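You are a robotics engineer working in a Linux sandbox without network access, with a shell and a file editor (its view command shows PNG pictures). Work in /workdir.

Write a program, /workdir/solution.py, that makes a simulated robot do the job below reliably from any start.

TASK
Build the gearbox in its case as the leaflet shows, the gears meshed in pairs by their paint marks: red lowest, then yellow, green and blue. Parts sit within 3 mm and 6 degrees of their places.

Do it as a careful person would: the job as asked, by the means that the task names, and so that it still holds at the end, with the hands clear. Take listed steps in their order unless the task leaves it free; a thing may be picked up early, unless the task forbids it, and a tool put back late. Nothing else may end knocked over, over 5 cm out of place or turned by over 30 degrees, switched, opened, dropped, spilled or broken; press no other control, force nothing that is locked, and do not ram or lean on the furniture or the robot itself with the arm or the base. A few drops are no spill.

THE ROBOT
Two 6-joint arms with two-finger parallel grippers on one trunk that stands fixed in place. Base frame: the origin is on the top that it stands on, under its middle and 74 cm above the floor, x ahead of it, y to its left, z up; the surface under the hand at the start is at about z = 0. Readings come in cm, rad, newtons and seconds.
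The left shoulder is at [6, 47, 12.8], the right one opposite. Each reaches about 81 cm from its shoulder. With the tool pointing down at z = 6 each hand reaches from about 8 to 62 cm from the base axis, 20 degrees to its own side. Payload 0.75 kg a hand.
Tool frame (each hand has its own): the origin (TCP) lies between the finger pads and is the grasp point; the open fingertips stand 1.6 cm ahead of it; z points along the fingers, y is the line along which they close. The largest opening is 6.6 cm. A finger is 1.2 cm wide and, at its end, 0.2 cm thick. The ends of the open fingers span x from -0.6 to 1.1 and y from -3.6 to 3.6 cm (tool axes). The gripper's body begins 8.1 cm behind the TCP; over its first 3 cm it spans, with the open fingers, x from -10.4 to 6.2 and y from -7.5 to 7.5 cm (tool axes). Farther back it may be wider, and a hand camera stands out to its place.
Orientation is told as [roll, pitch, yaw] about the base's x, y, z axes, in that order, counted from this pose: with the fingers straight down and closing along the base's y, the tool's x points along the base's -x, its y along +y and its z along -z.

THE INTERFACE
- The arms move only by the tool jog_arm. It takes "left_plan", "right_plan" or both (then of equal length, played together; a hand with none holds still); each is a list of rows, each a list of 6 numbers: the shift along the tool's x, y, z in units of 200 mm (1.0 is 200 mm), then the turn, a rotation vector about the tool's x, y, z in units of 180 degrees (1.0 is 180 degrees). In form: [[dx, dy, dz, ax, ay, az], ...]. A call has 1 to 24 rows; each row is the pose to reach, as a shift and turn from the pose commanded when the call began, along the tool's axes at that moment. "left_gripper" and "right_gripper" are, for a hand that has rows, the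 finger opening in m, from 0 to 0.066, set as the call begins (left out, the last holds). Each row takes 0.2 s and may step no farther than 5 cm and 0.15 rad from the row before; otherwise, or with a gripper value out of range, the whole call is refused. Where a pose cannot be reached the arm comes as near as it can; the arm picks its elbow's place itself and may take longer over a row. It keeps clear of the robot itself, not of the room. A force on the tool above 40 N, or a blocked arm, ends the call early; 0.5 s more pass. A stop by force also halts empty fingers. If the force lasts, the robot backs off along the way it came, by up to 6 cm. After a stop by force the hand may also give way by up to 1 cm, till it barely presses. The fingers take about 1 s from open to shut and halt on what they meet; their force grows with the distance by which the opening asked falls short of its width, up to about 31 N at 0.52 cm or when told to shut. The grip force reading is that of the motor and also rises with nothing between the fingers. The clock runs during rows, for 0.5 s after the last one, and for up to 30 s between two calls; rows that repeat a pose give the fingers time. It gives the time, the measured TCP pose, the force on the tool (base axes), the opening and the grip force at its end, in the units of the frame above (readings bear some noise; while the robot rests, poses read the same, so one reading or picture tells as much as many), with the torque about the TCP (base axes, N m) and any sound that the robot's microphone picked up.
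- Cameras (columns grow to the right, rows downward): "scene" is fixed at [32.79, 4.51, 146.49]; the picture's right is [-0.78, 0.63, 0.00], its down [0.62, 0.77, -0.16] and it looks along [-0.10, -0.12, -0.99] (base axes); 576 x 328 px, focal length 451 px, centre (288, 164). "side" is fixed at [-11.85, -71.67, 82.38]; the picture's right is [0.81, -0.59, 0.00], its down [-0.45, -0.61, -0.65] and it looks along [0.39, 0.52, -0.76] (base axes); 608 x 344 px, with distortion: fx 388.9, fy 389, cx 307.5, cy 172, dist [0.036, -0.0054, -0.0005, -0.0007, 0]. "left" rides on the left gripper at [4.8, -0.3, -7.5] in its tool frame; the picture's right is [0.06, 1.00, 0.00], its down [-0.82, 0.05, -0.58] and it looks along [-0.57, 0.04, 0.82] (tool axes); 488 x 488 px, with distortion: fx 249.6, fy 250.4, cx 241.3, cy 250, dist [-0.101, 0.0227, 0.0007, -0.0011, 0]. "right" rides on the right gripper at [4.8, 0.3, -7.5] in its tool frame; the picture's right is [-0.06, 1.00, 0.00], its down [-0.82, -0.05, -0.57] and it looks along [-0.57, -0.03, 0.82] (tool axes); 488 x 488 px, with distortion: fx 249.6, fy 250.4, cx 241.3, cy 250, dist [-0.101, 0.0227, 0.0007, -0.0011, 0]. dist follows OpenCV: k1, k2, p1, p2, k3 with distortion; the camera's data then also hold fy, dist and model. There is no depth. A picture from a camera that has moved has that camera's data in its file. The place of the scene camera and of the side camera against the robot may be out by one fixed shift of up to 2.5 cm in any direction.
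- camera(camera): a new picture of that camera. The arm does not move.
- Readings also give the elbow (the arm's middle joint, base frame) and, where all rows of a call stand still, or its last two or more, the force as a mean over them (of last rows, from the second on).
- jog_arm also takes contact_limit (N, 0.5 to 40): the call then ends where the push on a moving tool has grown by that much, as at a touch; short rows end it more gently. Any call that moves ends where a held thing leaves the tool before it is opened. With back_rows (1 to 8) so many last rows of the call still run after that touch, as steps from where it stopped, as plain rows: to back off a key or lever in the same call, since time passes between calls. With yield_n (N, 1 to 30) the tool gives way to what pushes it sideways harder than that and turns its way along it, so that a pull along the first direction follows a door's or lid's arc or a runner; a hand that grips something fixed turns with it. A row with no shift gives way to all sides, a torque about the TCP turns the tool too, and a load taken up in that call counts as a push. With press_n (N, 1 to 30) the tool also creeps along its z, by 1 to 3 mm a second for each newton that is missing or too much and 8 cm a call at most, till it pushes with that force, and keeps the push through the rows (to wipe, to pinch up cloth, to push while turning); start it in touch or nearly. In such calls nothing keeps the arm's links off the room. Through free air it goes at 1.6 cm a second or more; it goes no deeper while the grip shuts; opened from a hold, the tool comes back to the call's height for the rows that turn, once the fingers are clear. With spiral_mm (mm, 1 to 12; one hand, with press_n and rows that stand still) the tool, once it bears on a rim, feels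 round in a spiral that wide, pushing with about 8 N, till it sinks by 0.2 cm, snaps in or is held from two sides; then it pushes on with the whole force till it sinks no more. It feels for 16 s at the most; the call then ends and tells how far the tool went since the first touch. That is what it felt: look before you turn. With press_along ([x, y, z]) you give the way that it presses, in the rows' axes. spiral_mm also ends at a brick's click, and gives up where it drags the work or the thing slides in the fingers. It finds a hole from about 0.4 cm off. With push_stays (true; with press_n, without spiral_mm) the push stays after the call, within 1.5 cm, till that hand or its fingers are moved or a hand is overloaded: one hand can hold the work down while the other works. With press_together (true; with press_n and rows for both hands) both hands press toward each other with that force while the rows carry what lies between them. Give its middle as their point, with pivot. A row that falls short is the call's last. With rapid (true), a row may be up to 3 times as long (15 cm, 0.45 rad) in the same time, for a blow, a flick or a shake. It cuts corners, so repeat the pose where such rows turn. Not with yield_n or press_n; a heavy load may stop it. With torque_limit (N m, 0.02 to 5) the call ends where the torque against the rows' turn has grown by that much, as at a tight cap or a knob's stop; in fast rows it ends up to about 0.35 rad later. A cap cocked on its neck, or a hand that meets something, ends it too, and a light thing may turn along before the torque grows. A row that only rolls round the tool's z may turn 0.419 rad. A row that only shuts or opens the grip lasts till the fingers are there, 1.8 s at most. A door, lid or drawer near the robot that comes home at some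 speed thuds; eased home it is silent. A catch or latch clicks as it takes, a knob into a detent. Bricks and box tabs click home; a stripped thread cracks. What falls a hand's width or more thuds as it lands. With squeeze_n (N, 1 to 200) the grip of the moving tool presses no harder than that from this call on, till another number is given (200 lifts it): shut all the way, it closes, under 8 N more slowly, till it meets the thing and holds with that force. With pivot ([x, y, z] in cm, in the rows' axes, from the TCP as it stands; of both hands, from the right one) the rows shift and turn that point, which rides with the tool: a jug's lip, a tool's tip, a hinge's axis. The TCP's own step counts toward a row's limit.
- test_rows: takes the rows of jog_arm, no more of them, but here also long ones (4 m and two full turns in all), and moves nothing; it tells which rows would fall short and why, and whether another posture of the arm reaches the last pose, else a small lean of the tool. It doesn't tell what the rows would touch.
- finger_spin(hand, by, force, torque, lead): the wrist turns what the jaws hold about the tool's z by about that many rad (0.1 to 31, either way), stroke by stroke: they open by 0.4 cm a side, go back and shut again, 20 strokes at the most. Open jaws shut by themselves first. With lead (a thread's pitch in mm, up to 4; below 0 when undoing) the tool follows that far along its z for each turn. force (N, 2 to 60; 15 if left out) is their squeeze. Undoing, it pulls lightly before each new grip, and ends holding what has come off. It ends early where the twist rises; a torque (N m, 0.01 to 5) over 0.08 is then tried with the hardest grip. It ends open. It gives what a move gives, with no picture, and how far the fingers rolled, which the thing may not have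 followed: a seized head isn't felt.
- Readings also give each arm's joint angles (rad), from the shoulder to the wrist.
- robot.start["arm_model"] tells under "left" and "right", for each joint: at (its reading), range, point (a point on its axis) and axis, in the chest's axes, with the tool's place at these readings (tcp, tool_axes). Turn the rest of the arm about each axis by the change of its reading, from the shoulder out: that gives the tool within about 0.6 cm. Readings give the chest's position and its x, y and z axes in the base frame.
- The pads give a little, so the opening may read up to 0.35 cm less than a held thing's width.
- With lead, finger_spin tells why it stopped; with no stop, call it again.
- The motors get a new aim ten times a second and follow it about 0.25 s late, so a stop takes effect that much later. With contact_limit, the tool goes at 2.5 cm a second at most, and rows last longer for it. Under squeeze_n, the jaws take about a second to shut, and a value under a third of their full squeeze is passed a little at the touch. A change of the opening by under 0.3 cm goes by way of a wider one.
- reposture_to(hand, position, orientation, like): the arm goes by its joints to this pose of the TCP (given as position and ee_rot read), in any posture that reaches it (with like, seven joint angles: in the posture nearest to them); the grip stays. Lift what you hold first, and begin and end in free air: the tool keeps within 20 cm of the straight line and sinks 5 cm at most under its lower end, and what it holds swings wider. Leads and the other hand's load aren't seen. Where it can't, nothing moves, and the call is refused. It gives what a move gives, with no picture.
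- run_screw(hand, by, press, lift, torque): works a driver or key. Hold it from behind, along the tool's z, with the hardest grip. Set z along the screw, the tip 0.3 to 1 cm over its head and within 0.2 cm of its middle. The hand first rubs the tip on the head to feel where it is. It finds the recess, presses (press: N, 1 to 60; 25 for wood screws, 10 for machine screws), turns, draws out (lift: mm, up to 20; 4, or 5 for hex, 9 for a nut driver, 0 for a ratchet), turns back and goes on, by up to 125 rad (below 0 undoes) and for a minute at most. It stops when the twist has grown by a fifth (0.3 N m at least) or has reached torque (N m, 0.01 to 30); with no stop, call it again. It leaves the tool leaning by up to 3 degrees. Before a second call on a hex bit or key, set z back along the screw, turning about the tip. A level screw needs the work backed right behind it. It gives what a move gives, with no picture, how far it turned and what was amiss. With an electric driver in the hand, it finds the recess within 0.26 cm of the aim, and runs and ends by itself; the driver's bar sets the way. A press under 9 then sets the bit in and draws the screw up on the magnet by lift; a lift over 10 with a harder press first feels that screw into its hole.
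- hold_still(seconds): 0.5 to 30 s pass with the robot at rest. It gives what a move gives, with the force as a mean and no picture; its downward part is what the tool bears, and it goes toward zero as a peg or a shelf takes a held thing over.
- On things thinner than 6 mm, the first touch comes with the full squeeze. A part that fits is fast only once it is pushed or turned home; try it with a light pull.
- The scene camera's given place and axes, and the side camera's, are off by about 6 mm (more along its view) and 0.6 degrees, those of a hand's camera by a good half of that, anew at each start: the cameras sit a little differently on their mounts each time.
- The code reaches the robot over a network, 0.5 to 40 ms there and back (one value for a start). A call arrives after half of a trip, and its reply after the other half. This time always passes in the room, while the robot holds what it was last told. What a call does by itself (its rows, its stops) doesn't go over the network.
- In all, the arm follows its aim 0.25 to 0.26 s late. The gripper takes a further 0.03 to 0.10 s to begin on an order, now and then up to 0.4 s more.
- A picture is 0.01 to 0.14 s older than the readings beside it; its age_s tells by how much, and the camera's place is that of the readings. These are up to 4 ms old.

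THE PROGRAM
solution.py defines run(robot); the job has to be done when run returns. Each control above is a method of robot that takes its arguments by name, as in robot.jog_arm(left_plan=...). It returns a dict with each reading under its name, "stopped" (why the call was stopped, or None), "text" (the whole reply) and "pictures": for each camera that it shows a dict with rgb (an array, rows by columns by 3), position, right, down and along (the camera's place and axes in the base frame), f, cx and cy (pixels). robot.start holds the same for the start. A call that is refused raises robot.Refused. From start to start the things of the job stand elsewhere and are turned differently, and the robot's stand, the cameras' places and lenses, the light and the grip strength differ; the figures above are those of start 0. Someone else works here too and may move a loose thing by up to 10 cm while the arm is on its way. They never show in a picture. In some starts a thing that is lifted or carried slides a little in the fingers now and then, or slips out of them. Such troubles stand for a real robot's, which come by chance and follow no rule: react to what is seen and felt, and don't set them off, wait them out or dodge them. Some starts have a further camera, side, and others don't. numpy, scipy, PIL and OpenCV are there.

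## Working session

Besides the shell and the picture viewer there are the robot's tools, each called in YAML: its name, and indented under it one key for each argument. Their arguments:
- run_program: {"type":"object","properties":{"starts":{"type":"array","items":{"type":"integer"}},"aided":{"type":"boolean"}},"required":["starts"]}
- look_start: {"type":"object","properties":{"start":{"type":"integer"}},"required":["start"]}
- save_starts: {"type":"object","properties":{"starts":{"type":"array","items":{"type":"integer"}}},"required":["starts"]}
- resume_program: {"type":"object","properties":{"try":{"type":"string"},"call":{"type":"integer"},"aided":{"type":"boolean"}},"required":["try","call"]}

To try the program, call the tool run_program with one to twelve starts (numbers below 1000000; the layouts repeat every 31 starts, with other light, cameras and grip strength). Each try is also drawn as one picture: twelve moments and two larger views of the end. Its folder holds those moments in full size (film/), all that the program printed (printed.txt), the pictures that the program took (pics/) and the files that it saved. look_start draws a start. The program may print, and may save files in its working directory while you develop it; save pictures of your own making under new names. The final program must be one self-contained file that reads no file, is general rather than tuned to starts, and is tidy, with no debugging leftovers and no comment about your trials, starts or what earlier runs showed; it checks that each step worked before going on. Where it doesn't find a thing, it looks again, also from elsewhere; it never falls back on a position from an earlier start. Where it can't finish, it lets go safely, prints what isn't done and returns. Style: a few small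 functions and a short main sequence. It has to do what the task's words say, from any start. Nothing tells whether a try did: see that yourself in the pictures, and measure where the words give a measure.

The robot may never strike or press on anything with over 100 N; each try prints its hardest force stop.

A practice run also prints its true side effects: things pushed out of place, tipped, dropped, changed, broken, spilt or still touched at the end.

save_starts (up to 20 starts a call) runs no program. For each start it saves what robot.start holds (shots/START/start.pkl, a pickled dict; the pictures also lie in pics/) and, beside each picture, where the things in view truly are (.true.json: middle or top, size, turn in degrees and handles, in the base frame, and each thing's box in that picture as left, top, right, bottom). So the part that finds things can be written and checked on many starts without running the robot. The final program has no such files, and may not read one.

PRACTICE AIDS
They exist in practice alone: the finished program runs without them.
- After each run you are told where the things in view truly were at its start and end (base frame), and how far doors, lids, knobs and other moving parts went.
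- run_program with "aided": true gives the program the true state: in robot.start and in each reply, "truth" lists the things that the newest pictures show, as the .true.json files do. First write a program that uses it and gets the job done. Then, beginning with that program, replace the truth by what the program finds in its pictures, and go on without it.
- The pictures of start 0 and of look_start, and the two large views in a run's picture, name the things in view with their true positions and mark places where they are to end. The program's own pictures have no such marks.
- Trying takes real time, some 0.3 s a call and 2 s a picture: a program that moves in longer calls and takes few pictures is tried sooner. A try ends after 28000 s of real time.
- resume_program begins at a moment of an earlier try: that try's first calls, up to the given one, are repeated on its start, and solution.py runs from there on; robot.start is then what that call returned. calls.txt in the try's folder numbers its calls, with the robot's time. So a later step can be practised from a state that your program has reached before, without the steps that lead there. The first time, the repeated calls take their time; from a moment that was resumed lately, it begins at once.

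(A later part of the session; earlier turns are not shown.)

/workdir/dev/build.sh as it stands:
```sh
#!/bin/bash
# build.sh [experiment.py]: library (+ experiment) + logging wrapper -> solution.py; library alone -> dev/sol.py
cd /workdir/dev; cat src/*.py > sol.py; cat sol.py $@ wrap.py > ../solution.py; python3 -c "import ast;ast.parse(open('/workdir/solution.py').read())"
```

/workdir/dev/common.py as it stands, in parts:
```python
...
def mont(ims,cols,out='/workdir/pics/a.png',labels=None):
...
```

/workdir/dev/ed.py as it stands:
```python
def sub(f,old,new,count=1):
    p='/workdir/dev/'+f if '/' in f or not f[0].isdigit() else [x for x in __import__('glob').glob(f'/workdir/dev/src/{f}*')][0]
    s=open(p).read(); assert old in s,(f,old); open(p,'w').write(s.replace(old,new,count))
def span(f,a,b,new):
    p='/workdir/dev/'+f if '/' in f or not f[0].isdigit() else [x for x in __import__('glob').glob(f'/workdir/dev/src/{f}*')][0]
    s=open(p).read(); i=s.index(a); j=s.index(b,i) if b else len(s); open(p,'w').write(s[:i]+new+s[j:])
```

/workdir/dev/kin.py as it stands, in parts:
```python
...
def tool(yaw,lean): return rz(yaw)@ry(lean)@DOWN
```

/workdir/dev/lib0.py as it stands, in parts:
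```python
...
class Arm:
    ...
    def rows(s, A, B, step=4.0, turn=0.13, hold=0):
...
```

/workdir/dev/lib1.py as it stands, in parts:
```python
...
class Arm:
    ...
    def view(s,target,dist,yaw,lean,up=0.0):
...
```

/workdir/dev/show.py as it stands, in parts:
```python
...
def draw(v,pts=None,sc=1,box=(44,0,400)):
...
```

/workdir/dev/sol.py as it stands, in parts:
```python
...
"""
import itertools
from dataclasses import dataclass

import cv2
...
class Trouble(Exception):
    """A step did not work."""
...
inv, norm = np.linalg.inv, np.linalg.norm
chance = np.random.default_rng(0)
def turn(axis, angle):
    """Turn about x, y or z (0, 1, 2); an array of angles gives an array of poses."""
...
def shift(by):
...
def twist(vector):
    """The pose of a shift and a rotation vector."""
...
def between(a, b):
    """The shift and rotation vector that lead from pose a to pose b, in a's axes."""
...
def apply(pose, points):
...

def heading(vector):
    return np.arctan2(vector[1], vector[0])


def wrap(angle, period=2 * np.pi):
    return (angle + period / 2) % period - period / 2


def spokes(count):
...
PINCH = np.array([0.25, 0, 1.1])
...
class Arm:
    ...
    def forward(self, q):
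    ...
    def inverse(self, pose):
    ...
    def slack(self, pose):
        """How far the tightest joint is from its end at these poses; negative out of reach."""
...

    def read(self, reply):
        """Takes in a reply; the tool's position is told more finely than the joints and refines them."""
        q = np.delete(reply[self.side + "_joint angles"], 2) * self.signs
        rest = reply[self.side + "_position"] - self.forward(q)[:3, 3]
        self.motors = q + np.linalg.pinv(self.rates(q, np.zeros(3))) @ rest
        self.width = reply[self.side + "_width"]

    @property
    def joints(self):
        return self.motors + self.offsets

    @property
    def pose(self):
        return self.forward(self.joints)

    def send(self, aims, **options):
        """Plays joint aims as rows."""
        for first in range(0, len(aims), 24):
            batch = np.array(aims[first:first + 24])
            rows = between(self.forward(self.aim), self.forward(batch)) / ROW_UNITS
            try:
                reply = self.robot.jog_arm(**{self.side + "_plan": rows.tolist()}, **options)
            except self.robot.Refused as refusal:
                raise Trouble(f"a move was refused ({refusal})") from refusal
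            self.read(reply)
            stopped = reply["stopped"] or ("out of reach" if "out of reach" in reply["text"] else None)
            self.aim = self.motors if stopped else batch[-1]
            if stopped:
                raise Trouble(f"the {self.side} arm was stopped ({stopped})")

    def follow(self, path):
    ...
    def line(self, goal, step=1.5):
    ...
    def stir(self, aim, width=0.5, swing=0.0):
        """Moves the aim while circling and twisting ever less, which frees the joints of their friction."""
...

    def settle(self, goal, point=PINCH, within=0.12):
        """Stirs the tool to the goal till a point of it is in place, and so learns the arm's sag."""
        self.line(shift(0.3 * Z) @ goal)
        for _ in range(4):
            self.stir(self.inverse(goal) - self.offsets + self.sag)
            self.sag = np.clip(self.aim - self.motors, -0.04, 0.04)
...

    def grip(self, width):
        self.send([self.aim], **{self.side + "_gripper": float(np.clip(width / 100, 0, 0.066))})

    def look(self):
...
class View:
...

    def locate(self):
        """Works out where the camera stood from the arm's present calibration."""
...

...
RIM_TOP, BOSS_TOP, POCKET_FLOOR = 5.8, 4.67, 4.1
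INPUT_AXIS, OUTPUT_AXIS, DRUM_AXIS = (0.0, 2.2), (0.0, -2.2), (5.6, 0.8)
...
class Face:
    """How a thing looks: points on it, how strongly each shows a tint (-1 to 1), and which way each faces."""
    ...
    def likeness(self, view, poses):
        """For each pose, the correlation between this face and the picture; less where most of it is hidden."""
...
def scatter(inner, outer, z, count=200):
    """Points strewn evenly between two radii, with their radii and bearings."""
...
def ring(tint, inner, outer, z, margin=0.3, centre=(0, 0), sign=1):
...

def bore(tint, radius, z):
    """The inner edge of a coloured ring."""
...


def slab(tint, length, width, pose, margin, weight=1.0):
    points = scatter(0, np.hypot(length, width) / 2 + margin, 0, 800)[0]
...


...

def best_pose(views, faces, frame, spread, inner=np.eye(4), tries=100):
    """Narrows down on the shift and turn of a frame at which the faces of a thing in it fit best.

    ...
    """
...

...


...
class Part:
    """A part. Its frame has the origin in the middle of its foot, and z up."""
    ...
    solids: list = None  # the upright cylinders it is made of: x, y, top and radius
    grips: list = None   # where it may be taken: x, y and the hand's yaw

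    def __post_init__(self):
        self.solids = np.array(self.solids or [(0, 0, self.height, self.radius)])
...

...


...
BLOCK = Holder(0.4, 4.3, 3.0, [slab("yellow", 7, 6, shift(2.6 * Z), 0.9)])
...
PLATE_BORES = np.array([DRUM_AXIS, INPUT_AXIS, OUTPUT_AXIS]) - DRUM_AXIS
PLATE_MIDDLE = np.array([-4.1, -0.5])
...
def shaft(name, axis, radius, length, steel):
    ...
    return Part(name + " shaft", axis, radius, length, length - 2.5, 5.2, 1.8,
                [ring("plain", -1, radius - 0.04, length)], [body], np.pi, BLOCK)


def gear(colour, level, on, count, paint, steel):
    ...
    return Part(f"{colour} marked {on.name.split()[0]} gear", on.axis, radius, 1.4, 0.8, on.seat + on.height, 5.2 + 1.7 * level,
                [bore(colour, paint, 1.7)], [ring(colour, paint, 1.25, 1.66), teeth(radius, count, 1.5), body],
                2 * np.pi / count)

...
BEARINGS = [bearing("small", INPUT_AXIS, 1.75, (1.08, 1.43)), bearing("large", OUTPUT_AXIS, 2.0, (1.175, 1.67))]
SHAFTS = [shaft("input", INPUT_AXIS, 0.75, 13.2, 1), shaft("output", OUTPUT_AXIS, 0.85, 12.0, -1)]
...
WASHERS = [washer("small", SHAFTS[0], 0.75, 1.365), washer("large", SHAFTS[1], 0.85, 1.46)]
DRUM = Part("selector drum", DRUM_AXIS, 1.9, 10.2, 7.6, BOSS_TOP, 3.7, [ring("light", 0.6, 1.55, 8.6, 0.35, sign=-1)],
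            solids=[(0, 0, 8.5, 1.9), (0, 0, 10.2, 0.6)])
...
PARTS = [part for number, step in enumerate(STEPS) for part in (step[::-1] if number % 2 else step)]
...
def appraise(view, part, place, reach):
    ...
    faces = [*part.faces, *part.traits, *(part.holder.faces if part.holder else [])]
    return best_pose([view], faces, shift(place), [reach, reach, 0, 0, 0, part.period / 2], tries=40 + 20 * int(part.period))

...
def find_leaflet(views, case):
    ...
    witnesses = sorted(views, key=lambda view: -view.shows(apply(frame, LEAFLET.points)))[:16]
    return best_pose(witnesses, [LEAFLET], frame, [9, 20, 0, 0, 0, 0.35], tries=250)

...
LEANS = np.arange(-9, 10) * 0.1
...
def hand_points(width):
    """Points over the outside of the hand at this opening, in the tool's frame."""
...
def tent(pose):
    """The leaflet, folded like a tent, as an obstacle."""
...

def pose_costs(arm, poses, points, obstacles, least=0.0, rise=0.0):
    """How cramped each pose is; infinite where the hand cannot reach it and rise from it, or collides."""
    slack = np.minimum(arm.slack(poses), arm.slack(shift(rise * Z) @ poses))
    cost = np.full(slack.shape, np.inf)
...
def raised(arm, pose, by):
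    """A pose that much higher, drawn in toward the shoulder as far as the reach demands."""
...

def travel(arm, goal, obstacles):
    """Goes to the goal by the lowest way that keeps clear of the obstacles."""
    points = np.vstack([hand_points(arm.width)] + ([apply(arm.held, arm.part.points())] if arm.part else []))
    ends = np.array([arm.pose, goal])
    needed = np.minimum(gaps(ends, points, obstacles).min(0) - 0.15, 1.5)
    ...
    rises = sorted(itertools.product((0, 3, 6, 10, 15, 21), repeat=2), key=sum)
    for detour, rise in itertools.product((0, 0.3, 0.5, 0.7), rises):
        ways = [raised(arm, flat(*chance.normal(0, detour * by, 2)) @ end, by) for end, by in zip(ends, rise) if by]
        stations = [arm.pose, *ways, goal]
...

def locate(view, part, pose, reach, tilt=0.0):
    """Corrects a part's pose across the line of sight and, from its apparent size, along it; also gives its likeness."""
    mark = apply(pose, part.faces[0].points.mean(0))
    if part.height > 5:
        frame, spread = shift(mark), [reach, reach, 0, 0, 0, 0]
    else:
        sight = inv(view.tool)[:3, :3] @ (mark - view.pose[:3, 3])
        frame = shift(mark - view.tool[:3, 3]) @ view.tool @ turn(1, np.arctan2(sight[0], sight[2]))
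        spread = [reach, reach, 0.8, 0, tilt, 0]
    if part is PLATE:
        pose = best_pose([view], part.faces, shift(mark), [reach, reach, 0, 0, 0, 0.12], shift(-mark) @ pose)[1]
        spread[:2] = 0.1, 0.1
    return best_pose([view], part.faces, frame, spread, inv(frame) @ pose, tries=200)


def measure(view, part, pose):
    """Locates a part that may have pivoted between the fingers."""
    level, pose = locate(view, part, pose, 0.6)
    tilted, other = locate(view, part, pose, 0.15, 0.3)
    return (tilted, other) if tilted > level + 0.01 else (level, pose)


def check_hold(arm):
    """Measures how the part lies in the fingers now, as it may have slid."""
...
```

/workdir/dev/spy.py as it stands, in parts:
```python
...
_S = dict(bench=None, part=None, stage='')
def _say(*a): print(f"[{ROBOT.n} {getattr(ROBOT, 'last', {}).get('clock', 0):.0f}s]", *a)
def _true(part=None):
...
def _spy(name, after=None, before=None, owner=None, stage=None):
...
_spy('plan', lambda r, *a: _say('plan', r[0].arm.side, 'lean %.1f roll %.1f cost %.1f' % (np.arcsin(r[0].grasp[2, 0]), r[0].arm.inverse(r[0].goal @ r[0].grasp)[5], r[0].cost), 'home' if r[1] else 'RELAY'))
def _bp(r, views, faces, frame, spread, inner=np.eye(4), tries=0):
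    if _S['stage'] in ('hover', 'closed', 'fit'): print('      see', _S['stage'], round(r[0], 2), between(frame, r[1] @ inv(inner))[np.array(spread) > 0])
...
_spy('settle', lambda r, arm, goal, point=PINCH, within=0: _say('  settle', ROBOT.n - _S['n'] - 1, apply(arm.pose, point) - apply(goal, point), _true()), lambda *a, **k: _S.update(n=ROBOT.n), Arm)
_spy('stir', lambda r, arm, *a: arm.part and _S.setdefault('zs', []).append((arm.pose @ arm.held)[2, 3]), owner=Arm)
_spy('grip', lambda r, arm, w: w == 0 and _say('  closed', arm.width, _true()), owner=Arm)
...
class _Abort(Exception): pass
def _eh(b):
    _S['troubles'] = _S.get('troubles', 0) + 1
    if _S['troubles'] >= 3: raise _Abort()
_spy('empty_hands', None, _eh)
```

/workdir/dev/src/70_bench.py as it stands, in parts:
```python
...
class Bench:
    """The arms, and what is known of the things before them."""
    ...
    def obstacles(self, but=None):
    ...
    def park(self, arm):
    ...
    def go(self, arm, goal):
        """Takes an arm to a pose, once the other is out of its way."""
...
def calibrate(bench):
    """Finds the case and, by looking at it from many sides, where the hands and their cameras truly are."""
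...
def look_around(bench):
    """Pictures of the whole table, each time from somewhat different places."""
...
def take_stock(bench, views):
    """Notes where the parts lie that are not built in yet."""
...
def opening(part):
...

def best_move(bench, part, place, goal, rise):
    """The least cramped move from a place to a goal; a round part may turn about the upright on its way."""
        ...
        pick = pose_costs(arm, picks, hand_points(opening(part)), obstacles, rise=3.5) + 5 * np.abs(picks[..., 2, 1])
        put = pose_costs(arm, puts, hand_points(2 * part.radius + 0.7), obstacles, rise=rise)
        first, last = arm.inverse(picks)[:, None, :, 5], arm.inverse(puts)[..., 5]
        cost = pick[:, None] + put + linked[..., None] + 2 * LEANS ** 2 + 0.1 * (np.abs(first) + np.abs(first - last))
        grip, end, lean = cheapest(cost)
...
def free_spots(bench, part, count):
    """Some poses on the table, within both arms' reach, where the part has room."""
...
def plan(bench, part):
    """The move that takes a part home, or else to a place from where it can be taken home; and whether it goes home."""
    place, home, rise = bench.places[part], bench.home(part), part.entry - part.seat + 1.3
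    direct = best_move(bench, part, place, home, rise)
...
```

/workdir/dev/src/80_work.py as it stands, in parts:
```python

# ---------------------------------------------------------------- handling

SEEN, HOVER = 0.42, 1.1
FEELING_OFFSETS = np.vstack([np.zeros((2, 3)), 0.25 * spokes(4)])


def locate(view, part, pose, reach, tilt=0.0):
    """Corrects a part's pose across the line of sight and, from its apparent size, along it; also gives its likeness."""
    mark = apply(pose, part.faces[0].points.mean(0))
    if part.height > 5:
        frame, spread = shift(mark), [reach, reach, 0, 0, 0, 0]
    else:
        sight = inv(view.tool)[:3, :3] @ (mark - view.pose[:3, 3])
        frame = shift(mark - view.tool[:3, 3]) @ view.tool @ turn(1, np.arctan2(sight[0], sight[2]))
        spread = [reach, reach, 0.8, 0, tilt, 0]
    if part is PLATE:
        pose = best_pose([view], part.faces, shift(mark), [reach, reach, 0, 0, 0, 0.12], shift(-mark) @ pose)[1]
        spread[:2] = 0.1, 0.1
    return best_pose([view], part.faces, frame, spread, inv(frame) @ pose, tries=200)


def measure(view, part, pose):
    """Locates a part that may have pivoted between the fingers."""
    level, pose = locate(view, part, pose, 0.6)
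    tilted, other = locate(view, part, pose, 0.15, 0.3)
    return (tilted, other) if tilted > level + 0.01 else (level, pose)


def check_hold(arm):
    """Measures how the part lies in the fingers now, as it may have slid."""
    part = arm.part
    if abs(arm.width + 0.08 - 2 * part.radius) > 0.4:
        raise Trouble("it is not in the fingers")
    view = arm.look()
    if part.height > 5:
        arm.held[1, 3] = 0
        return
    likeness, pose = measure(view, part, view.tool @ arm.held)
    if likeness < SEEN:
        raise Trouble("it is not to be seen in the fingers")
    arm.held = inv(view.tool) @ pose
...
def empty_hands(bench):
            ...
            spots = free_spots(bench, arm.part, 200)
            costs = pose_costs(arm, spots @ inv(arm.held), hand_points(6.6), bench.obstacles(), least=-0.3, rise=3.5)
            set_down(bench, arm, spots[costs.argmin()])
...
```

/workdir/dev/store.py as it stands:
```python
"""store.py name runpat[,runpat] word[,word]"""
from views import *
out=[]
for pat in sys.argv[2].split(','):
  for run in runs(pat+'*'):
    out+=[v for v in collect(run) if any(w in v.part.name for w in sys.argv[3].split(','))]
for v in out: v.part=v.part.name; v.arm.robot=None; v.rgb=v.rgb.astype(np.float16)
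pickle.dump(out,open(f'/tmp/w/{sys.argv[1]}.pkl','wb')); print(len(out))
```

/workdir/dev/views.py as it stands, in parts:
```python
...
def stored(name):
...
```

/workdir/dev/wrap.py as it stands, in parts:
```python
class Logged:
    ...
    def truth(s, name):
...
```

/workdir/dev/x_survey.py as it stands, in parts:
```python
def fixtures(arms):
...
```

```bash
cd /workdir/dev; cp -r src /tmp/src_019; python3 - <<'E'
from ed import *
span('45',"def best_pose(",None,'''def best_pose(views, faces, pose, shifts, turns=(), centre=None, tries=100):
    """Narrows down on the pose at which a thing's faces fit best; returns the likeness and that pose.

    Shifts and turns (rotation vectors about the centre) are the farthest it may have moved, either way.
    """
    centre = pose[:3, 3] if centre is None else centre

    def poses(shares):
        moved = shift(centre + shares[:, len(turns):] @ shifts)
        for share, vector in zip(shares.T, turns):
            moved = moved @ twist(np.outer(share, np.r_[0, 0, 0, vector]))
        return moved @ shift(-centre) @ pose

    shares = chance.uniform(-1, 1, (3 * tries, len(shifts) + len(turns)))
    for noise in (0.15, 0.08, 0.04, 0.02, 0.01, 0.005, 0):
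        tried = poses(shares)
        scores = sum(face.weight * face.likeness(view, tried) for face in faces for view in views)
        best = shares[np.argsort(-scores)[:8]]
        a, b, c = best[chance.integers(8, size=(3, tries))]
        shares = np.vstack([best, a + chance.random((tries, 1)) * (b - c) + chance.normal(0, noise, a.shape)])
    return scores.max() / len(views) / sum(face.weight for face in faces), tried[scores.argmax()]
''')
span('45',"def bore(","def slab(",'''def rim(tint, radius, z, margin=0.28, sign=1):
    """A round edge, with the tint outside it (1) or inside it (-1)."""
    points, radii, _ = scatter(radius - margin, radius + margin, z)
    return Face(tint, points, sign * np.clip(15 * (radii - radius), -1, 1))


def joined(faces):
    return Face(faces[0].tint, np.vstack([face.points for face in faces]), np.hstack([face.values for face in faces]))


def foot_edge(radius):
    """The lower end of a rod as it shows from above."""
    face = rim("plain", radius, 0.3, 0.35, -1)
    face.normals = 9 * face.points * [1, 1, 0]
    return face


''')
sub('50','''[ring("plain", -1, radius - 0.04, length)]''','''[rim("plain", radius - 0.13, length, sign=-1)]''')
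sub('50','[bore(colour, paint, 1.7)]','[rim(colour, paint, 1.7)]')
span('50','DRUM = Part(','             period=2 * np.pi','''DRUM = Part("selector drum", DRUM_AXIS, 1.9, 10.2, 7.3, BOSS_TOP, 3.15, [rim("light", 1.62, 8.75, 0.2)],
            [ring("light", 0.6, 1.55, 8.6, 0.35, sign=-1)], solids=[(0, 0, 8.5, 1.9), (0, 0, 10.2, 0.6)])
BUSHES = [ring("yellow", outer - 0.36, outer, 0.85, centre=hole) for hole, outer in zip(PLATE_BORES, (0.92, 1.07, 1.17))]
PLATE = Part("bearing plate", DRUM_AXIS, 1.53, 0.9, 0.65, 15.0, 12.2, [joined(BUSHES)], BUSHES[:1],
''')
sub('50','''return best_pose([view], faces, shift(place), [reach, reach, 0, 0, 0, part.period / 2], tries=40 + 20 * int(part.period))''',
 '''return best_pose([view], faces, shift(place), [reach * X, reach * Y], [part.period / 2 * Z], tries=30 + 20 * int(part.period))''')
sub('50','''frame, [9, 20, 0, 0, 0, 0.35], tries=250)''','''frame, [9 * case[:3, 0], 20 * case[:3, 1]], [0.35 * Z], tries=250)''')
sub('10','def heading(','''def unit(vector):
    return vector / norm(vector)


def heading(''')
span('80','def locate(','def check_hold','''def locate(view, part, pose, reach, tilt=0.0):
    """Corrects a part's pose across the line of sight and, from its apparent size, along it; also gives its likeness."""
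    if part in SHAFTS:
        return best_pose([view], part.faces, pose, [reach * X, reach * Y])
    mark, side = apply(pose, part.faces[0].points.mean(0)), view.tool[:3, 1]
    sight = unit(mark - view.pose[:3, 3])
    shifts = [0.8 * sight, min(reach, 0.8) * side, reach * np.cross(side, sight)]
    return best_pose([view], part.faces, pose, shifts, [tilt * side, 0.12 * (part is PLATE) * Z], mark, tries=300)


def measure(view, part, pose):
    """Locates a part that may have slid or pivoted between the fingers."""
    if part in SHAFTS:
        return best_pose([view], part.faces, pose, [2 * pose[:3, 2], 0.15 * view.tool[:3, 1]])
    reach = 1.5 if part is DRUM else 0.5
    level, tilted = locate(view, part, pose, reach), locate(view, part, pose, reach, 0.6 if part in WASHERS else 0.3)
    return tilted if tilted[0] > level[0] + 0.01 else level


''')
E
./build.sh spy.py; (python3 store.py gear 019_start3,019_start45 gear,ball; 
cat > x4.py <<'E'
from views import *
from sol import *
import time
V=stored(sys.argv[1]); rows={}; t0=time.time()
for v in V[::int(sys.argv[2])]:
    p=v.part; t=v.truth[p.name]
    if t['tilt']>40 or v.tag=='after' and ('gear' in p.name): continue
    held=p.name not in v.state['places'] or v.tag=='after'
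    pose=v.tool@v.arm.held if held else v.state['places'][p.name]
    s,q=measure(v,p,pose) if held else locate(v,p,pose,0.8)
    h={'gear':1.7,'washer':0.3}.get(p.name.split()[-1],p.height)
    dz=apply(q,np.r_[PLATE_MIDDLE*(p is PLATE)*.7,h/2])[2]-t['centre'][2]; tl=np.degrees(np.arccos(min(q[2,2],1)))
    rows.setdefault((p.name.split()[-1],v.tag,held),[]).append((s,dz,tl-t['tilt']))
    if s<0.6 or abs(dz)>0.3 or abs(tl-t['tilt'])>3: print(v.run,v.i,p.name[:12],v.tag,held,'%.2f dz %+.2f tilt %.1f'%(s,dz,tl),t['tilt'])
for k,r in rows.items():
    r=np.array(r); print(k,len(r),'s',np.percentile(r[:,0],[0,10,50]).round(2),'dz %.2f±%.2f'%(r[:,1].mean(),r[:,1].std()),'tilt %.1f±%.1f'%(r[:,2].mean(),r[:,2].std()))
print(time.time()-t0)
E
python3 x4.py wp 1 & python3 x4.py gear 2 > /tmp/w/o0; wait; cat /tmp/w/o0)
```

```text
274
019_start32 540 small shaft  fit True 0.94 dz +0.18 tilt 43.3 10
019_start32 556 small shaft  fit True 0.94 dz -0.05 tilt 38.8 10
019_start32 592 small shaft  fit True 0.92 dz -0.16 tilt 1.6 5
019_start32 620 small shaft  after True 0.50 dz +0.24 tilt 1.2 0
019_start32 648 large shaft  after True 0.66 dz +0.43 tilt 0.2 0
019_start32 683 bearing plat hover False 0.48 dz -0.29 tilt 0.0 0
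019_start38 536 large shaft  after True 0.68 dz +0.35 tilt 0.9 0
019_start38 687 bearing plat after True 0.66 dz +0.39 tilt 1.4 2
019_start47 552 large shaft  after True 0.67 dz +0.32 tilt 0.6 0
019_start50 682 bearing plat after True 0.65 dz +0.42 tilt 3.0 2
('washer', 'hover', False) 24 s [0.92 0.94 0.96] dz 0.01±0.10 tilt 0.0±0.0
('washer', 'hover', True) 8 s [0.84 0.9  0.95] dz 0.09±0.07 tilt -0.2±0.4
('washer', 'fit', True) 13 s [0.8  0.83 0.92] dz 0.08±0.12 tilt 4.5±11.4
('washer', 'after', True) 8 s [0.5  0.61 0.67] dz 0.30±0.06 tilt 0.7±0.3
('plate', 'hover', False) 12 s [0.48 0.63 0.84] dz -0.03±0.17 tilt 0.0±0.0
('plate', 'hover', True) 4 s [0.68 0.7  0.79] dz 0.03±0.15 tilt 0.1±0.1
('plate', 'fit', True) 3 s [0.74 0.75 0.79] dz 0.07±0.03 tilt 0.1±0.4
('plate', 'after', True) 3 s [0.64 0.64 0.65] dz 0.33±0.11 tilt 0.2±0.6
9.759178876876831
('bearing', 'hover', False) 30 s [0.88 0.94 0.96] dz -0.10±0.09 tilt 0.0±0.0
('bearing', 'fit', True) 11 s [0.91 0.92 0.94] dz 0.02±0.05 tilt -0.0±0.4
('gear', 'hover', False) 43 s [0.84 0.94 0.97] dz -0.06±0.08 tilt 0.0±0.0
('gear', 'fit', True) 21 s [0.88 0.94 0.96] dz 0.02±0.07 tilt -0.1±0.4
('bearing', 'hover', True) 6 s [0.89 0.9  0.93] dz -0.02±0.05 tilt 0.1±0.0
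('bearing', 'after', True) 8 s [0.93 0.94 0.96] dz -0.06±0.04 tilt 0.4±0.6
('gear', 'hover', True) 9 s [0.93 0.95 0.97] dz -0.06±0.04 tilt 0.1±0.0
8.723833322525024
```

```bash
cd /workdir/dev; python3 x4.py tall 1
```

```text
018_start38 172 output shaft fit True 0.83 dz +0.34 tilt 1.8 2
018_start38 263 input shaft after True 0.83 dz +0.40 tilt 0.4 0
018_start61 169 output shaft fit True 0.79 dz +0.36 tilt 1.2 1
018_start61 194 output shaft fit True 0.71 dz +0.21 tilt 1.0 4
018_start61 242 output shaft after True 0.83 dz +0.33 tilt 0.8 0
019_start33 201 output shaft fit True 0.91 dz -0.02 tilt 1.2 5
019_start33 212 output shaft fit True 0.71 dz -0.28 tilt 1.1 10
019_start35 343 input shaft fit True 0.74 dz -0.07 tilt 0.7 4
019_start35 355 input shaft fit True 0.70 dz -0.10 tilt 0.6 4
019_start35 438 input shaft hover False 0.63 dz +0.40 tilt 0.0 0
019_start35 442 input shaft hover False 0.55 dz +0.40 tilt 0.0 0
019_start35 445 input shaft hover False 0.55 dz +0.40 tilt 0.0 0
019_start37 193 output shaft after True 0.84 dz +0.33 tilt 0.4 0
019_start37 262 input shaft fit True 0.78 dz -0.28 tilt 1.2 5
019_start37 272 input shaft fit True 0.80 dz -0.27 tilt 0.9 6
019_start37 352 input shaft hover False 0.51 dz +0.40 tilt 0.0 0
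019_start37 355 input shaft hover False 0.50 dz +0.40 tilt 0.0 0
019_start37 358 input shaft hover False 0.56 dz +0.40 tilt 0.0 0
019_start37 421 input shaft hover False 0.44 dz +0.40 tilt 0.0 0
019_start37 425 input shaft hover False 0.51 dz +0.40 tilt 0.0 0
019_start37 429 input shaft hover False 0.41 dz +0.40 tilt 0.0 0
019_start38 174 output shaft fit True 0.84 dz +0.30 tilt 1.2 1
019_start39 324 output shaft hover False 0.48 dz +0.40 tilt 0.0 0
019_start39 328 output shaft hover False 0.36 dz +0.40 tilt 0.0 0
019_start39 391 output shaft hover False 0.48 dz +0.40 tilt 0.0 0
019_start39 394 output shaft hover False 0.38 dz +0.40 tilt 0.0 0
019_start39 397 output shaft hover False 0.52 dz +0.40 tilt 0.0 0
('shaft', 'hover', False) 122 s [0.36 0.56 0.85] dz 0.05±0.13 tilt 0.0±0.0
('shaft', 'closed', True) 16 s [0.76 0.78 0.83] dz 0.04±0.05 tilt -0.0±0.3
('shaft', 'fit', True) 70 s [0.62 0.72 0.83] dz 0.05±0.14 tilt -0.8±1.6
('shaft', 'after', True) 32 s [0.63 0.77 0.82] dz 0.11±0.11 tilt 0.6±0.4
('shaft', 'hover', True) 20 s [0.75 0.78 0.85] dz 0.03±0.05 tilt -0.1±0.4
('drum', 'hover', False) 12 s [0.66 0.72 0.85] dz -0.08±0.10 tilt 0.0±0.0
('drum', 'hover', True) 4 s [0.67 0.68 0.76] dz 0.01±0.11 tilt -0.4±0.5
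('drum', 'fit', True) 9 s [0.79 0.79 0.83] dz 0.03±0.05 tilt -0.5±1.0
('drum', 'after', True) 3 s [0.84 0.84 0.86] dz -0.00±0.05 tilt 0.2±0.1
8.86992859840393
```

```bash
cd /workdir/dev; python3 - <<'E'
from ed import *
sub('45',"best = shares[np.argsort(-scores)[:8]]","best = shares[np.argsort(0.02 * np.sum(shares ** 2, 1) - scores)[:8]]")
sub('10','import itertools\n','import itertools\nfrom contextlib import suppress\n')
# arm
sub('20','''            if stopped:
                raise''','''            if stopped:
                self.part = None if "left the tool" in stopped else self.part
                raise''')
span('20','    def settle(','    def grip(','''    def settle(self, goal, within, point=PINCH):
        """Stirs the tool to the goal till a point of it is in place, and so learns the arm's sag."""
        if self.slack(goal) < -0.08:
            raise Trouble(f"the {self.side} hand does not reach")
        self.line(shift(0.3 * Z) @ goal)
        for _ in range(5):
            self.stir(self.inverse(goal) - self.offsets + self.sag)
            self.sag += 0.7 * (np.clip(self.aim - self.motors, -0.04, 0.04) - self.sag)
            if norm((apply(self.pose, point) - apply(goal, point)) / within) < 1:
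                return

''')
sub('20','''    def send(self''','''    @property
    def load(self):
        """The pose of the part in the fingers."""
        return self.pose @ self.held

    def send(self''')
# planning
sub('60','''def travel(arm''','''def rise(arm, by):
    """Takes the hand straight up."""
    heights = np.linspace(0, by, int(by) + 2)[1:]
    arm.follow(arm.inverse(np.array([raised(arm, arm.pose, height) for height in heights])))


def travel(arm''')
sub('60','''    points = np.vstack([hand_points(arm.width)] + ([apply(arm.held, arm.part.points())] if arm.part else []))
''','''    carried = [apply(arm.held, arm.part.points() - droop * arm.load[2, :3]) for droop in (0, 1.5) if arm.part]
    points = np.vstack([hand_points(arm.width), *carried])
''')
sub('60','for detour, rise in itertools.product((0, 0.3, 0.5, 0.7), rises):','for detour, heights in itertools.product((0, 0.3, 0.5, 0.7), rises):')
sub('60','zip(ends, rise) if by]','zip(ends, heights) if by]')
sub('60','least=0.0, rise=0.0):','least=0.0, lift=0.0):'); sub('60','shift(rise * Z) @ poses','shift(lift * Z) @ poses')
s=open('src/70_bench.py').read()
s=s.replace('goal, rise)','goal, lift)').replace('rise=3.5','lift=3.5').replace('rise=rise','lift=lift').replace('home, rise','home, lift')
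s=s.replace('+ 2 * LEANS ** 2 +','+ 2 * (LEANS + 0.1) ** 2 +')
open('src/70_bench.py','w').write(s)
open('src/80_work.py','w').write('''
# ---------------------------------------------------------------- handling

SEEN, HOVER = 0.58, 1.1
ROUGHLY, CLOSELY, PLUMB = np.array([[0.25, 0.25, 0.4], [0.13, 0.13, 0.17], [0.12, 0.12, 0.45]])
FEELING_OFFSETS = np.vstack([np.zeros((3, 3)), 0.25 * spokes(4)])
BACKDROPS = {SHAFTS[0]: (*INPUT_AXIS, 5.2), SHAFTS[1]: (-5.0, -2.4, 2.5)}


def locate(view, part, pose, reach, tilt=0.0):
    """Corrects a part's pose across the line of sight and, from its apparent size, along it; also gives its likeness."""
    if part in SHAFTS:
        return best_pose([view], part.faces, pose, [reach * X, reach * Y])
    mark, side = apply(pose, part.faces[0].points.mean(0)), view.tool[:3, 1]
    sight = unit(mark - view.pose[:3, 3])
    shifts = [0.8 * sight, min(reach, 0.8) * side, reach * np.cross(side, sight)]
    return best_pose([view], part.faces, pose, shifts, [tilt * side, 0.2 * (part is PLATE) * Z], mark, tries=300)


def measure(view, part, pose):
    """Locates a part that may have slid or pivoted between the fingers."""
    if part in SHAFTS:
        return best_pose([view], part.faces, pose, [2 * pose[:3, 2], 0.15 * view.tool[:3, 1]])
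    reach = 1.5 if part is DRUM else 0.5
    level, tilted = locate(view, part, pose, reach), locate(view, part, pose, reach, 0.6 if part in WASHERS else 0.3)
    return tilted if tilted[0] > level[0] + 0.01 else level


def check_hold(arm):
    """Measures how the part lies in the fingers now."""
    if abs(arm.width + 0.08 - 2 * arm.part.radius) > 0.4:
        raise Trouble("it is not in the fingers")
    view = arm.look()
    likeness, pose = measure(view, arm.part, view.tool @ arm.held)
    if likeness < SEEN:
        raise Trouble("it is not to be seen in the fingers")
    arm.held = inv(view.tool) @ pose


def check_plumb(bench, arm, hover):
    """Holds a shaft's foot before a backdrop that sets it off, and sees where it hangs."""
    backdrop = apply(bench.case, BACKDROPS[arm.part])
    sight = hover[:3, 3] - apply(hover @ inv(arm.held), arm.mount[:3, 3])
    foot = backdrop + sight * (hover[2, 3] + 1.5 - backdrop[2]) / sight[2] + 0.7 * unit(sight * [1, 1, 0])
    bench.go(arm, shift(foot - hover[:3, 3]) @ hover @ inv(arm.held))
    view = arm.look()
    pose, side = view.tool @ arm.held, view.tool[:3, 1]
    _, pose = best_pose([view], [*arm.part.faces, foot_edge(arm.part.radius)], pose, [0.5 * Z, 0.1 * side],
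                        [0.12 * side, 0.015 * np.cross(side, Z)], apply(view.tool, PINCH), tries=200)
    arm.held = inv(view.tool) @ pose


def sits_home(view, part, goal):
    likeness, seen = measure(view, part, goal)
    return likeness > 0.8 * SEEN and norm((seen - goal)[:3, 3]) < 0.8 and norm(seen[:2, 2]) < 0.08


def close_on(bench, arm, part):
    arm.grip(0)
    arm.part, arm.held = part, inv(arm.pose) @ bench.places.pop(part)
    if part is not PLATE:
        arm.held[1, 3] = 0


def let_go(bench, arm, place):
    bench.places[arm.part], arm.part = place, None
    arm.grip(arm.width + 0.8)


def pick(bench, part, move):
    """Comes down on the part in steps, seeing after each that it is still there, and lifts it."""
    arm = move.arm
    bench.go(arm, raised(arm, bench.places[part] @ move.grasp, 5))
    arm.grip(opening(part))
    for above in (part.height - part.pinch + 1.0, 0, 0, 0):
        likeness, bench.places[part] = locate(arm.look(), part, bench.places[part], 0.8)
        if likeness < SEEN:
            raise Trouble("it is no longer where it was")
        goal = bench.places[part] @ move.grasp
        if norm((goal - arm.pose)[:3, 3]) < 0.3:
            break
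        arm.settle(shift(above * Z) @ goal, ROUGHLY if above else CLOSELY)
    close_on(bench, arm, part)
    rise(arm, 5 if part in SHAFTS else 4)
    check_hold(arm)


def sink(arm, goal, patience):
    """Lowers the held part till it is borne, stirring and twisting it where it catches."""
    foot, stuck = arm.load[:3, 3], 0
    aimed, entry = foot[2], foot[2] - HOVER
    tippy = arm.part in (*SHAFTS, *WASHERS, DRUM)
    while foot[2] > goal[2] - 0.3 and stuck < (1 if foot[2] < goal[2] + 0.25 else patience):
        entering = foot[2] > entry - 0.5
        drop = min(0.4 if entering else 1.0, aimed - max(foot[2] - (0.7 if entering and tippy else 1.3), goal[2] - 0.9))
        step = np.r_[np.clip(goal - foot, -0.3, 0.3)[:2] * 0.4 * entering, -drop]
        swing = (0.015 if arm.part is PLATE else 0.06) * min(stuck, 3)
        arm.stir(arm.inverse(shift(step) @ arm.forward(arm.aim + arm.offsets)) - arm.offsets, 0.33 + 0.1 * stuck, swing)
        before, foot, aimed = foot, arm.load[:3, 3], aimed - drop
        stuck = stuck + 1 if foot[2] > max(before[2] - 0.15, aimed + 0.5) else 0
    arm.follow(arm.joints[None])


def set_down(bench, arm, goal):
    bench.go(arm, raised(arm, goal @ inv(arm.held), 4))
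    arm.settle(shift(HOVER * Z) @ goal @ inv(arm.held), ROUGHLY)
    sink(arm, goal[:3, 3] - Z, 1)
    let_go(bench, arm, goal)
    rise(arm, 4)


def fit(bench, part, move):
    """Feels the held part onto its shaft or into its pocket, and lets go once it is all the way down."""
    arm, hover = move.arm, shift((part.entry - part.seat + HOVER) * Z) @ move.goal
    bench.go(arm, raised(arm, hover @ inv(arm.held), 3))
    for offset in FEELING_OFFSETS:
        check_hold(arm)
        if part in SHAFTS:
            check_plumb(bench, arm, hover)
        arm.settle(shift(offset) @ hover @ inv(arm.held), PLUMB, arm.held[:3, 3])
        sink(arm, move.goal[:3, 3] + offset, 4)
        home = norm((arm.load - move.goal)[:3, 3] * [0.5, 0.5, 1]) < 0.5
        if home:
            let_go(bench, arm, arm.load)
            home = part not in (*BEARINGS, DRUM, PLATE) or sits_home(arm.look(), part, move.goal)
            if not home:
                close_on(bench, arm, part)
        rise(arm, max(part.entry + 1.5 - arm.load[2, 3], 1))
        if home:
            bench.places[part] = move.goal
            bench.built.append(part)
            return
    raise Trouble("it does not go home")


def back_off(bench, part):
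    """After a mishap, takes the hands up from the work."""
    bench.places.pop(part, None)
    for arm in bench.arms:
        with suppress(Trouble):
            if arm.part is None and arm.width < 2 * part.radius:
                arm.grip(2 * part.radius)
            rise(arm, max(19 - arm.pose[2, 3], 0))


def empty_hands(bench):
    """Puts down whatever a hand still holds."""
    for arm in bench.arms:
        if arm.width < 0.5:
            arm.part = None
        if arm.part:
            spots = free_spots(bench, arm.part, 200)
            costs = pose_costs(arm, spots @ inv(arm.held), hand_points(6.6), bench.obstacles(), least=-0.5, lift=3.5)
            set_down(bench, arm, spots[costs.argmin()])


def install(bench, part):
    for _ in range(6):
        try:
            empty_hands(bench)
            if part not in bench.places:
                take_stock(bench, look_around(bench))
            if part not in bench.places:
                raise Trouble("it is nowhere to be seen")
            move, goes_home = plan(bench, part)
            pick(bench, part, move)
            if goes_home:
                return fit(bench, part, move)
            set_down(bench, move.arm, move.goal)
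        except Trouble as trouble:
            print(f"The {part.name}: {trouble}.")
            back_off(bench, part)
    raise Trouble(f"the {part.name} could not be fitted")


def run(robot):
    bench = Bench(robot)
    try:
        calibrate(bench)
        views = look_around(bench)
        bench.fixtures.append(tent(find_leaflet(views, bench.case)[1]))
        take_stock(bench, views)
        for part in PARTS:
            install(bench, part)
        print("The gearbox is built.")
    except Trouble as trouble:
        print(f"Stopped, as {trouble}. Not built in:", ", ".join(part.name for part in PARTS if part not in bench.built))
    with suppress(Trouble):
        empty_hands(bench)
        for arm in bench.arms:
            bench.park(arm)
''')
s=open('spy.py').read()
a=s.index('def _bp(');b=s.index("_spy('stir'")
s=s[:a]+'''def _bp(r, views, faces, pose, shifts, turns=(), centre=None, tries=0):
    if _S['stage'] in ('hover', 'closed', 'fit', 'plumb'):
        c = pose[:3, 3] if centre is None else centre; F = shift(c) @ turn(2, heading(views[0].tool[:3, 1]) - np.pi / 2)
        d = between(F, r[1] @ inv(pose) @ F); print('      see', _S['stage'], round(r[0], 2), d[:3], d[3:] if norm(d[3:]) > 1e-4 else '')
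_spy('best_pose', _bp); _spy('check_plumb', stage='plumb')
_spy('settle', lambda r, arm, goal, within, point=PINCH: _say('  settle', ROBOT.n - _S['n'] - 1, apply(arm.pose, point) - apply(goal, point), _true()), lambda *a, **k: _S.update(n=ROBOT.n), Arm)
'''+s[b:]
s=s.replace("def _eh(b):","def _eh(b, p):").replace("_spy('empty_hands', None, _eh)","_spy('back_off', None, _eh)").replace("_S['troubles'] = _S.get('troubles', 0) + 1","_S[p] = _S.get(p, 0) + 1").replace("_S['troubles'] >= 3","_S[p] >= 3")
open('spy.py','w').write(s)
E
./build.sh spy.py; python3 x4.py wp 1 | head -20; cat dry.py fake.py | head -80
```

```text
019_start32 592 small shaft  fit True 0.92 dz -0.16 tilt 1.6 5
019_start32 620 small shaft  after True 0.50 dz +0.25 tilt 1.2 0
019_start32 648 large shaft  after True 0.66 dz +0.32 tilt 0.2 0
019_start32 683 bearing plat hover False 0.48 dz -0.29 tilt 0.0 0
019_start38 536 large shaft  after True 0.68 dz +0.34 tilt 0.9 0
019_start38 687 bearing plat after True 0.66 dz +0.39 tilt 1.3 2
019_start50 598 large shaft  fit True 0.87 dz -0.33 tilt 15.2 9
('washer', 'hover', False) 24 s [0.92 0.94 0.96] dz 0.01±0.10 tilt 0.0±0.0
('washer', 'hover', True) 8 s [0.84 0.9  0.95] dz 0.09±0.08 tilt -0.2±0.4
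('washer', 'fit', True) 13 s [0.8  0.83 0.92] dz 0.02±0.15 tilt -0.2±2.1
('washer', 'after', True) 8 s [0.5  0.61 0.66] dz 0.28±0.04 tilt 0.7±0.3
('plate', 'hover', False) 12 s [0.48 0.63 0.84] dz -0.03±0.17 tilt 0.0±0.0
('plate', 'hover', True) 4 s [0.68 0.7  0.79] dz 0.03±0.15 tilt 0.1±0.1
('plate', 'fit', True) 3 s [0.74 0.75 0.79] dz 0.07±0.03 tilt 0.1±0.4
('plate', 'after', True) 3 s [0.63 0.64 0.65] dz 0.28±0.09 tilt -0.4±0.5
7.292125225067139
"""Dry run of the handling with ideal arms and perfect sight."""
import sys; sys.path.insert(0,'/workdir')
import fake, pickle, numpy as np, solution as S
for r in sys.argv[1:]:
    n=int(r.split('start')[1]); P,lf=pickle.load(open(f'/tmp/w/found_{r}.pkl','rb')); _,case=pickle.load(open(f'/tmp/w/cal_{r}.pkl','rb'))
    def calibrate(b): S._S['bench']=b; b.case=case; b.fixtures+=[S.wall(case)]
    S.calibrate=calibrate; S.find_leaflet=lambda *a:(1,lf); S.find_parts=lambda v,parts,*a:{p:P[p.name] for p in parts if p.name in P}
    S.best_pose=lambda views,faces,frame,spread,inner=np.eye(4),tries=0:(0.9,frame@inner)
    class F(fake.Fake):
        def jog_arm(s,**kw):
            for k in ('left_gripper','right_gripper'):
                if kw.get(k)==0: kw[k]=S._S['part'].radius/50
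            return dict(super().jog_arm(**kw),stopped=None,text='')
    f=F(n); S.run(f); print(r,round(f.t),S.ROBOT.n,*[l for l in open('out.txt') if l[0] not in '[ ' or 'RELAY' in l][-4:],end='')
"""Dry run: an ideal arm that replays a start's pictures, to catch code errors before a try."""
from common import *; import kin
from scipy.spatial.transform import Rotation as Rot
class Fake:
    class Refused(Exception): pass
    def __init__(s,n):
        s.start=start(n); s.start['truth']=list(truth(n).values()); s.r=dict(s.start); s.t=0
        s.T={k:kin.pose(s.r[k+'_position'],kin.rpy(*s.r[k+'_ee_rot'])) for k in ('left','right')}
    def jog_arm(s,**kw):
        for k in s.T:
            if k+'_plan' in kw:
                rows=np.array(kw[k+'_plan'])*[20,20,20,np.pi,np.pi,np.pi]; Ts=[np.eye(4)]+[kin.pose(r[:3],Rot.from_rotvec(r[3:]).as_matrix()) for r in rows]
                for a,b in zip(Ts,Ts[1:]):
                    D=np.linalg.inv(a)@b
                    if np.linalg.norm(D[:3,3])>5 or Rot.from_matrix(D[:3,:3]).magnitude()>0.15: raise s.Refused('long row')
                T=s.T[k]=s.T[k]@Ts[-1]; q=kin.ik(T,k); s.t+=0.5+0.2*len(rows)
                s.r[k+'_position']=T[:3,3]; s.r[k+'_joint angles']=np.insert(q*([-1,1,1,-1,1,-1] if k=='left' else 1),2,0)
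                if k+'_gripper' in kw: s.r[k+'_width']=kw[k+'_gripper']*100
        s.r['clock']=s.t
        return dict(s.r,pictures={})
    def camera(s,camera): return dict(pictures={camera:s.start['pictures'][camera]})
```

```bash
cd /workdir/dev; cat > x5.py <<'E'
from views import *
from sol import *
V=[v for v in stored('wp') if v.part is PLATE and v.run.endswith('32')][:3]
ims=[]
for v in V:
    pose=v.state['places'][PLATE.name]; s,q=locate(v,PLATE,pose,0.8); print(s,pose[:3,3],heading(pose[:3,0]),q[:3,3],heading(q[:3,0]),v.truth[PLATE.name])
    f=PLATE.faces[0]; ims.append(draw(v,apply(q,f.points[np.abs(f.values)<0.4])))
mont(ims,3)
E
python3 x5.py
```

```text
0.48128679255935963 [ 45.114 -43.538   0.   ] 1.5927668845764855 [ 45.2   -43.423  -0.233] 1.5550209800807004 {'name': 'bearing plate', 'centre': [46.5, -46.7, 0.5], 'size': [7.7, 8.7, 0.9], 'yaw': 1.0, 'tilt': 0, 'foot_top_z': [0.0, 0.9]}
0.6276299586585647 [ 45.141 -43.384  -0.266] 1.5514719109081372 [ 45.275 -43.482   0.07 ] 1.5737226967863036 {'name': 'bearing plate', 'centre': [46.5, -46.7, 0.5], 'size': [7.7, 8.7, 0.9], 'yaw': 1.0, 'tilt': 0, 'foot_top_z': [0.0, 0.9]}
0.7756962996546132 [ 45.284 -43.463   0.112] 1.5630960475021922 [ 45.3   -43.502   0.12 ] 1.5791542402546015 {'name': 'bearing plate', 'centre': [46.5, -46.7, 0.5], 'size': [7.7, 8.7, 0.9], 'yaw': 1.0, 'tilt': 0, 'foot_top_z': [0.0, 0.9]}
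```

View /workdir/pics/a.png

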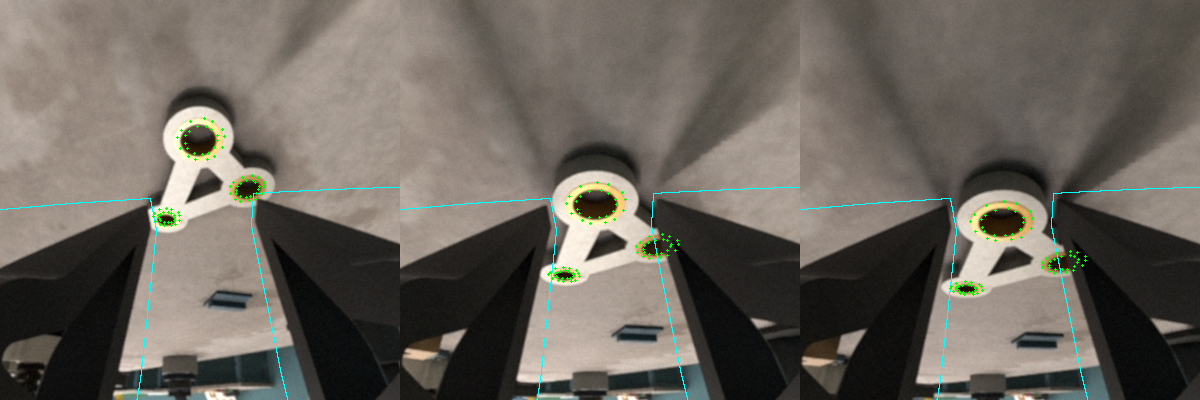

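```bash
cd /workdir/dev; python3 - <<'E'
from ed import *
sub('50',"    grips: list = None   # where it may be taken: x, y and the hand's yaw\n","    grips: list = None   # where it may be taken: x, y and the hand's yaw\n    sure: float = 0.4    # the likeness at which it counts as seen\n")
sub('50',"[body], np.pi, BLOCK)","[body], np.pi, BLOCK, sure=0.58)")
sub('50',"(0, 0, 10.2, 0.6)])","(0, 0, 10.2, 0.6)], sure=0.5)")
s=open('src/80_work.py').read()
s=s.replace("SEEN, HOVER = 0.58, 1.1","HOVER = 1.1").replace("0.8 * SEEN","part.sure").replace("""    if likeness < SEEN:
        raise Trouble("it is not to""","""    if likeness < arm.part.sure:
        raise Trouble("it is not to""").replace("< SEEN","< part.sure")
open('src/80_work.py','w').write(s)
sub('dry.py',"lambda views,faces,frame,spread,inner=np.eye(4),tries=0:(0.9,frame@inner)","lambda views,faces,pose,*a,**k:(0.9,pose)")
E
./build.sh spy.py; cd /tmp/w; PYTHONPATH=$PYTHONPATH:/workdir/dev python3 /workdir/dev/dry.py 013_start8 014_start45 014_start39; cat /workdir/dev/evalfind.py /workdir/dev/cache.py
```

```text
013_start8 847 566 The output shaft: it does not go home.
 The output shaft: it does not go home.
 The output shaft: it does not go home.
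from cache import *; import time
exec(open('sol.py').read().replace("    return {parts[pair[0]]","    find_parts.debug=scores,poses\n    return {parts[pair[0]]"))
ab=lambda n:''.join(w[0] for w in n.replace('marked ','').split())
for r in (sys.argv[2:] or RUNS)[int(sys.argv[1])::2]:
    L,arms,views,case,T=cached(r); t=time.time(); sv=[v for v in views if v.tag=='survey'][:28]
    P=find_parts(sv,PARTS+[SPARE_BLOCK]); sc,po=find_parts.debug; a,b=linear_sum_assignment(-sc); tot=sc[a,b].sum(); out=''
    for i,j in zip(a,b):
        part=(PARTS+[SPARE_BLOCK])[i]; s2=sc.copy(); s2[i,j]=0; margin=tot-s2[linear_sum_assignment(-s2)].sum()
        if part not in P: out+=f' {ab(part.name)} MISSING'; continue
        c=apply(P[part],[-2.9,-0.85,0]) if part is PLATE else P[part][:3,3]
        e=norm(c[:2]-T[part.name]['centre'][:2]) if part.name in T else 0
        y=np.degrees(wrap(heading(P[part][:,0])-np.radians(T[part.name]['yaw']),np.pi)) if part in WASHERS else 0
        if e>1.8 or margin<0.12 or sc[i,j]<0.2 or abs(y)>10: out+=f' [{ab(part.name)} s{sc[i,j]+.3:.2f} m{margin:.2f} e{e:.1f} y{y:.0f}]'
    s,lf=find_leaflet(views[:44],case); l=inv(case)@lf
    pickle.dump(({p.name:q for p,q in P.items()},lf),open(f'/tmp/w/found_{r}.pkl','wb'))
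    print(r,round(time.time()-t),f'leaf {s:.2f}',l[:2,3].round(1),round(heading(l[:,0]),2),out)
from offcal import *; import os
def cached(run):
    """Calibrated views of a run (calibration cached)."""
    f=f'/tmp/w/cal_{run}.pkl'
    if not os.path.exists(f):
        L,arms,views,case,ms=cal(run); pickle.dump(([(a.offsets,a.mount_error) for a in arms],case),open(f,'wb'))
    L,arms,views=load(run); c,case=pickle.load(open(f,'rb'))
    for a,(o,m) in zip(arms,c): a.offsets,a.mount_error=o,m
    for v in views: v.locate()
    for a in arms: a.white=S.white_of([v for v in views if v.arm is a and v.tag=='case'],case)
    T={t['name']:t for v in views[::-1] for t in v.truth or []}
    return L,arms,views,case,T
RUNS=[f'013_start{n}' for n in (0,2,5,8,12,14,16,20,23,26,29,30)]+[f'014_start{n}' for n in (31,32,34,38,39,45,47,50,52,57,59,61)]Traceback (most recent call last):
  File "/workdir/dev/dry.py", line 14, in <module>
    f=F(n); S.run(f); print(r,round(f.t),S.ROBOT.n,*[l for l in open('out.txt') if l[0] not in '[ ' or 'RELAY' in l][-4:],end='')
  File "/workdir/dev/fake.py", line 7, in __init__
    s.start=start(n); s.start['truth']=list(truth(n).values()); s.r=dict(s.start); s.t=0
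            ~~~~~^^^
  File "/workdir/dev/common.py", line 8, in start
    def start(s): return pickle.load(open(f'/workdir/shots/{s}/start.pkl','rb'))
                                     ~~~~^^^^^^^^^^^^^^^^^^^^^^^^^^^^^^^^^^^^^^
FileNotFoundError: [Errno 2] No such file or directory: '/workdir/shots/45/start.pkl'
```

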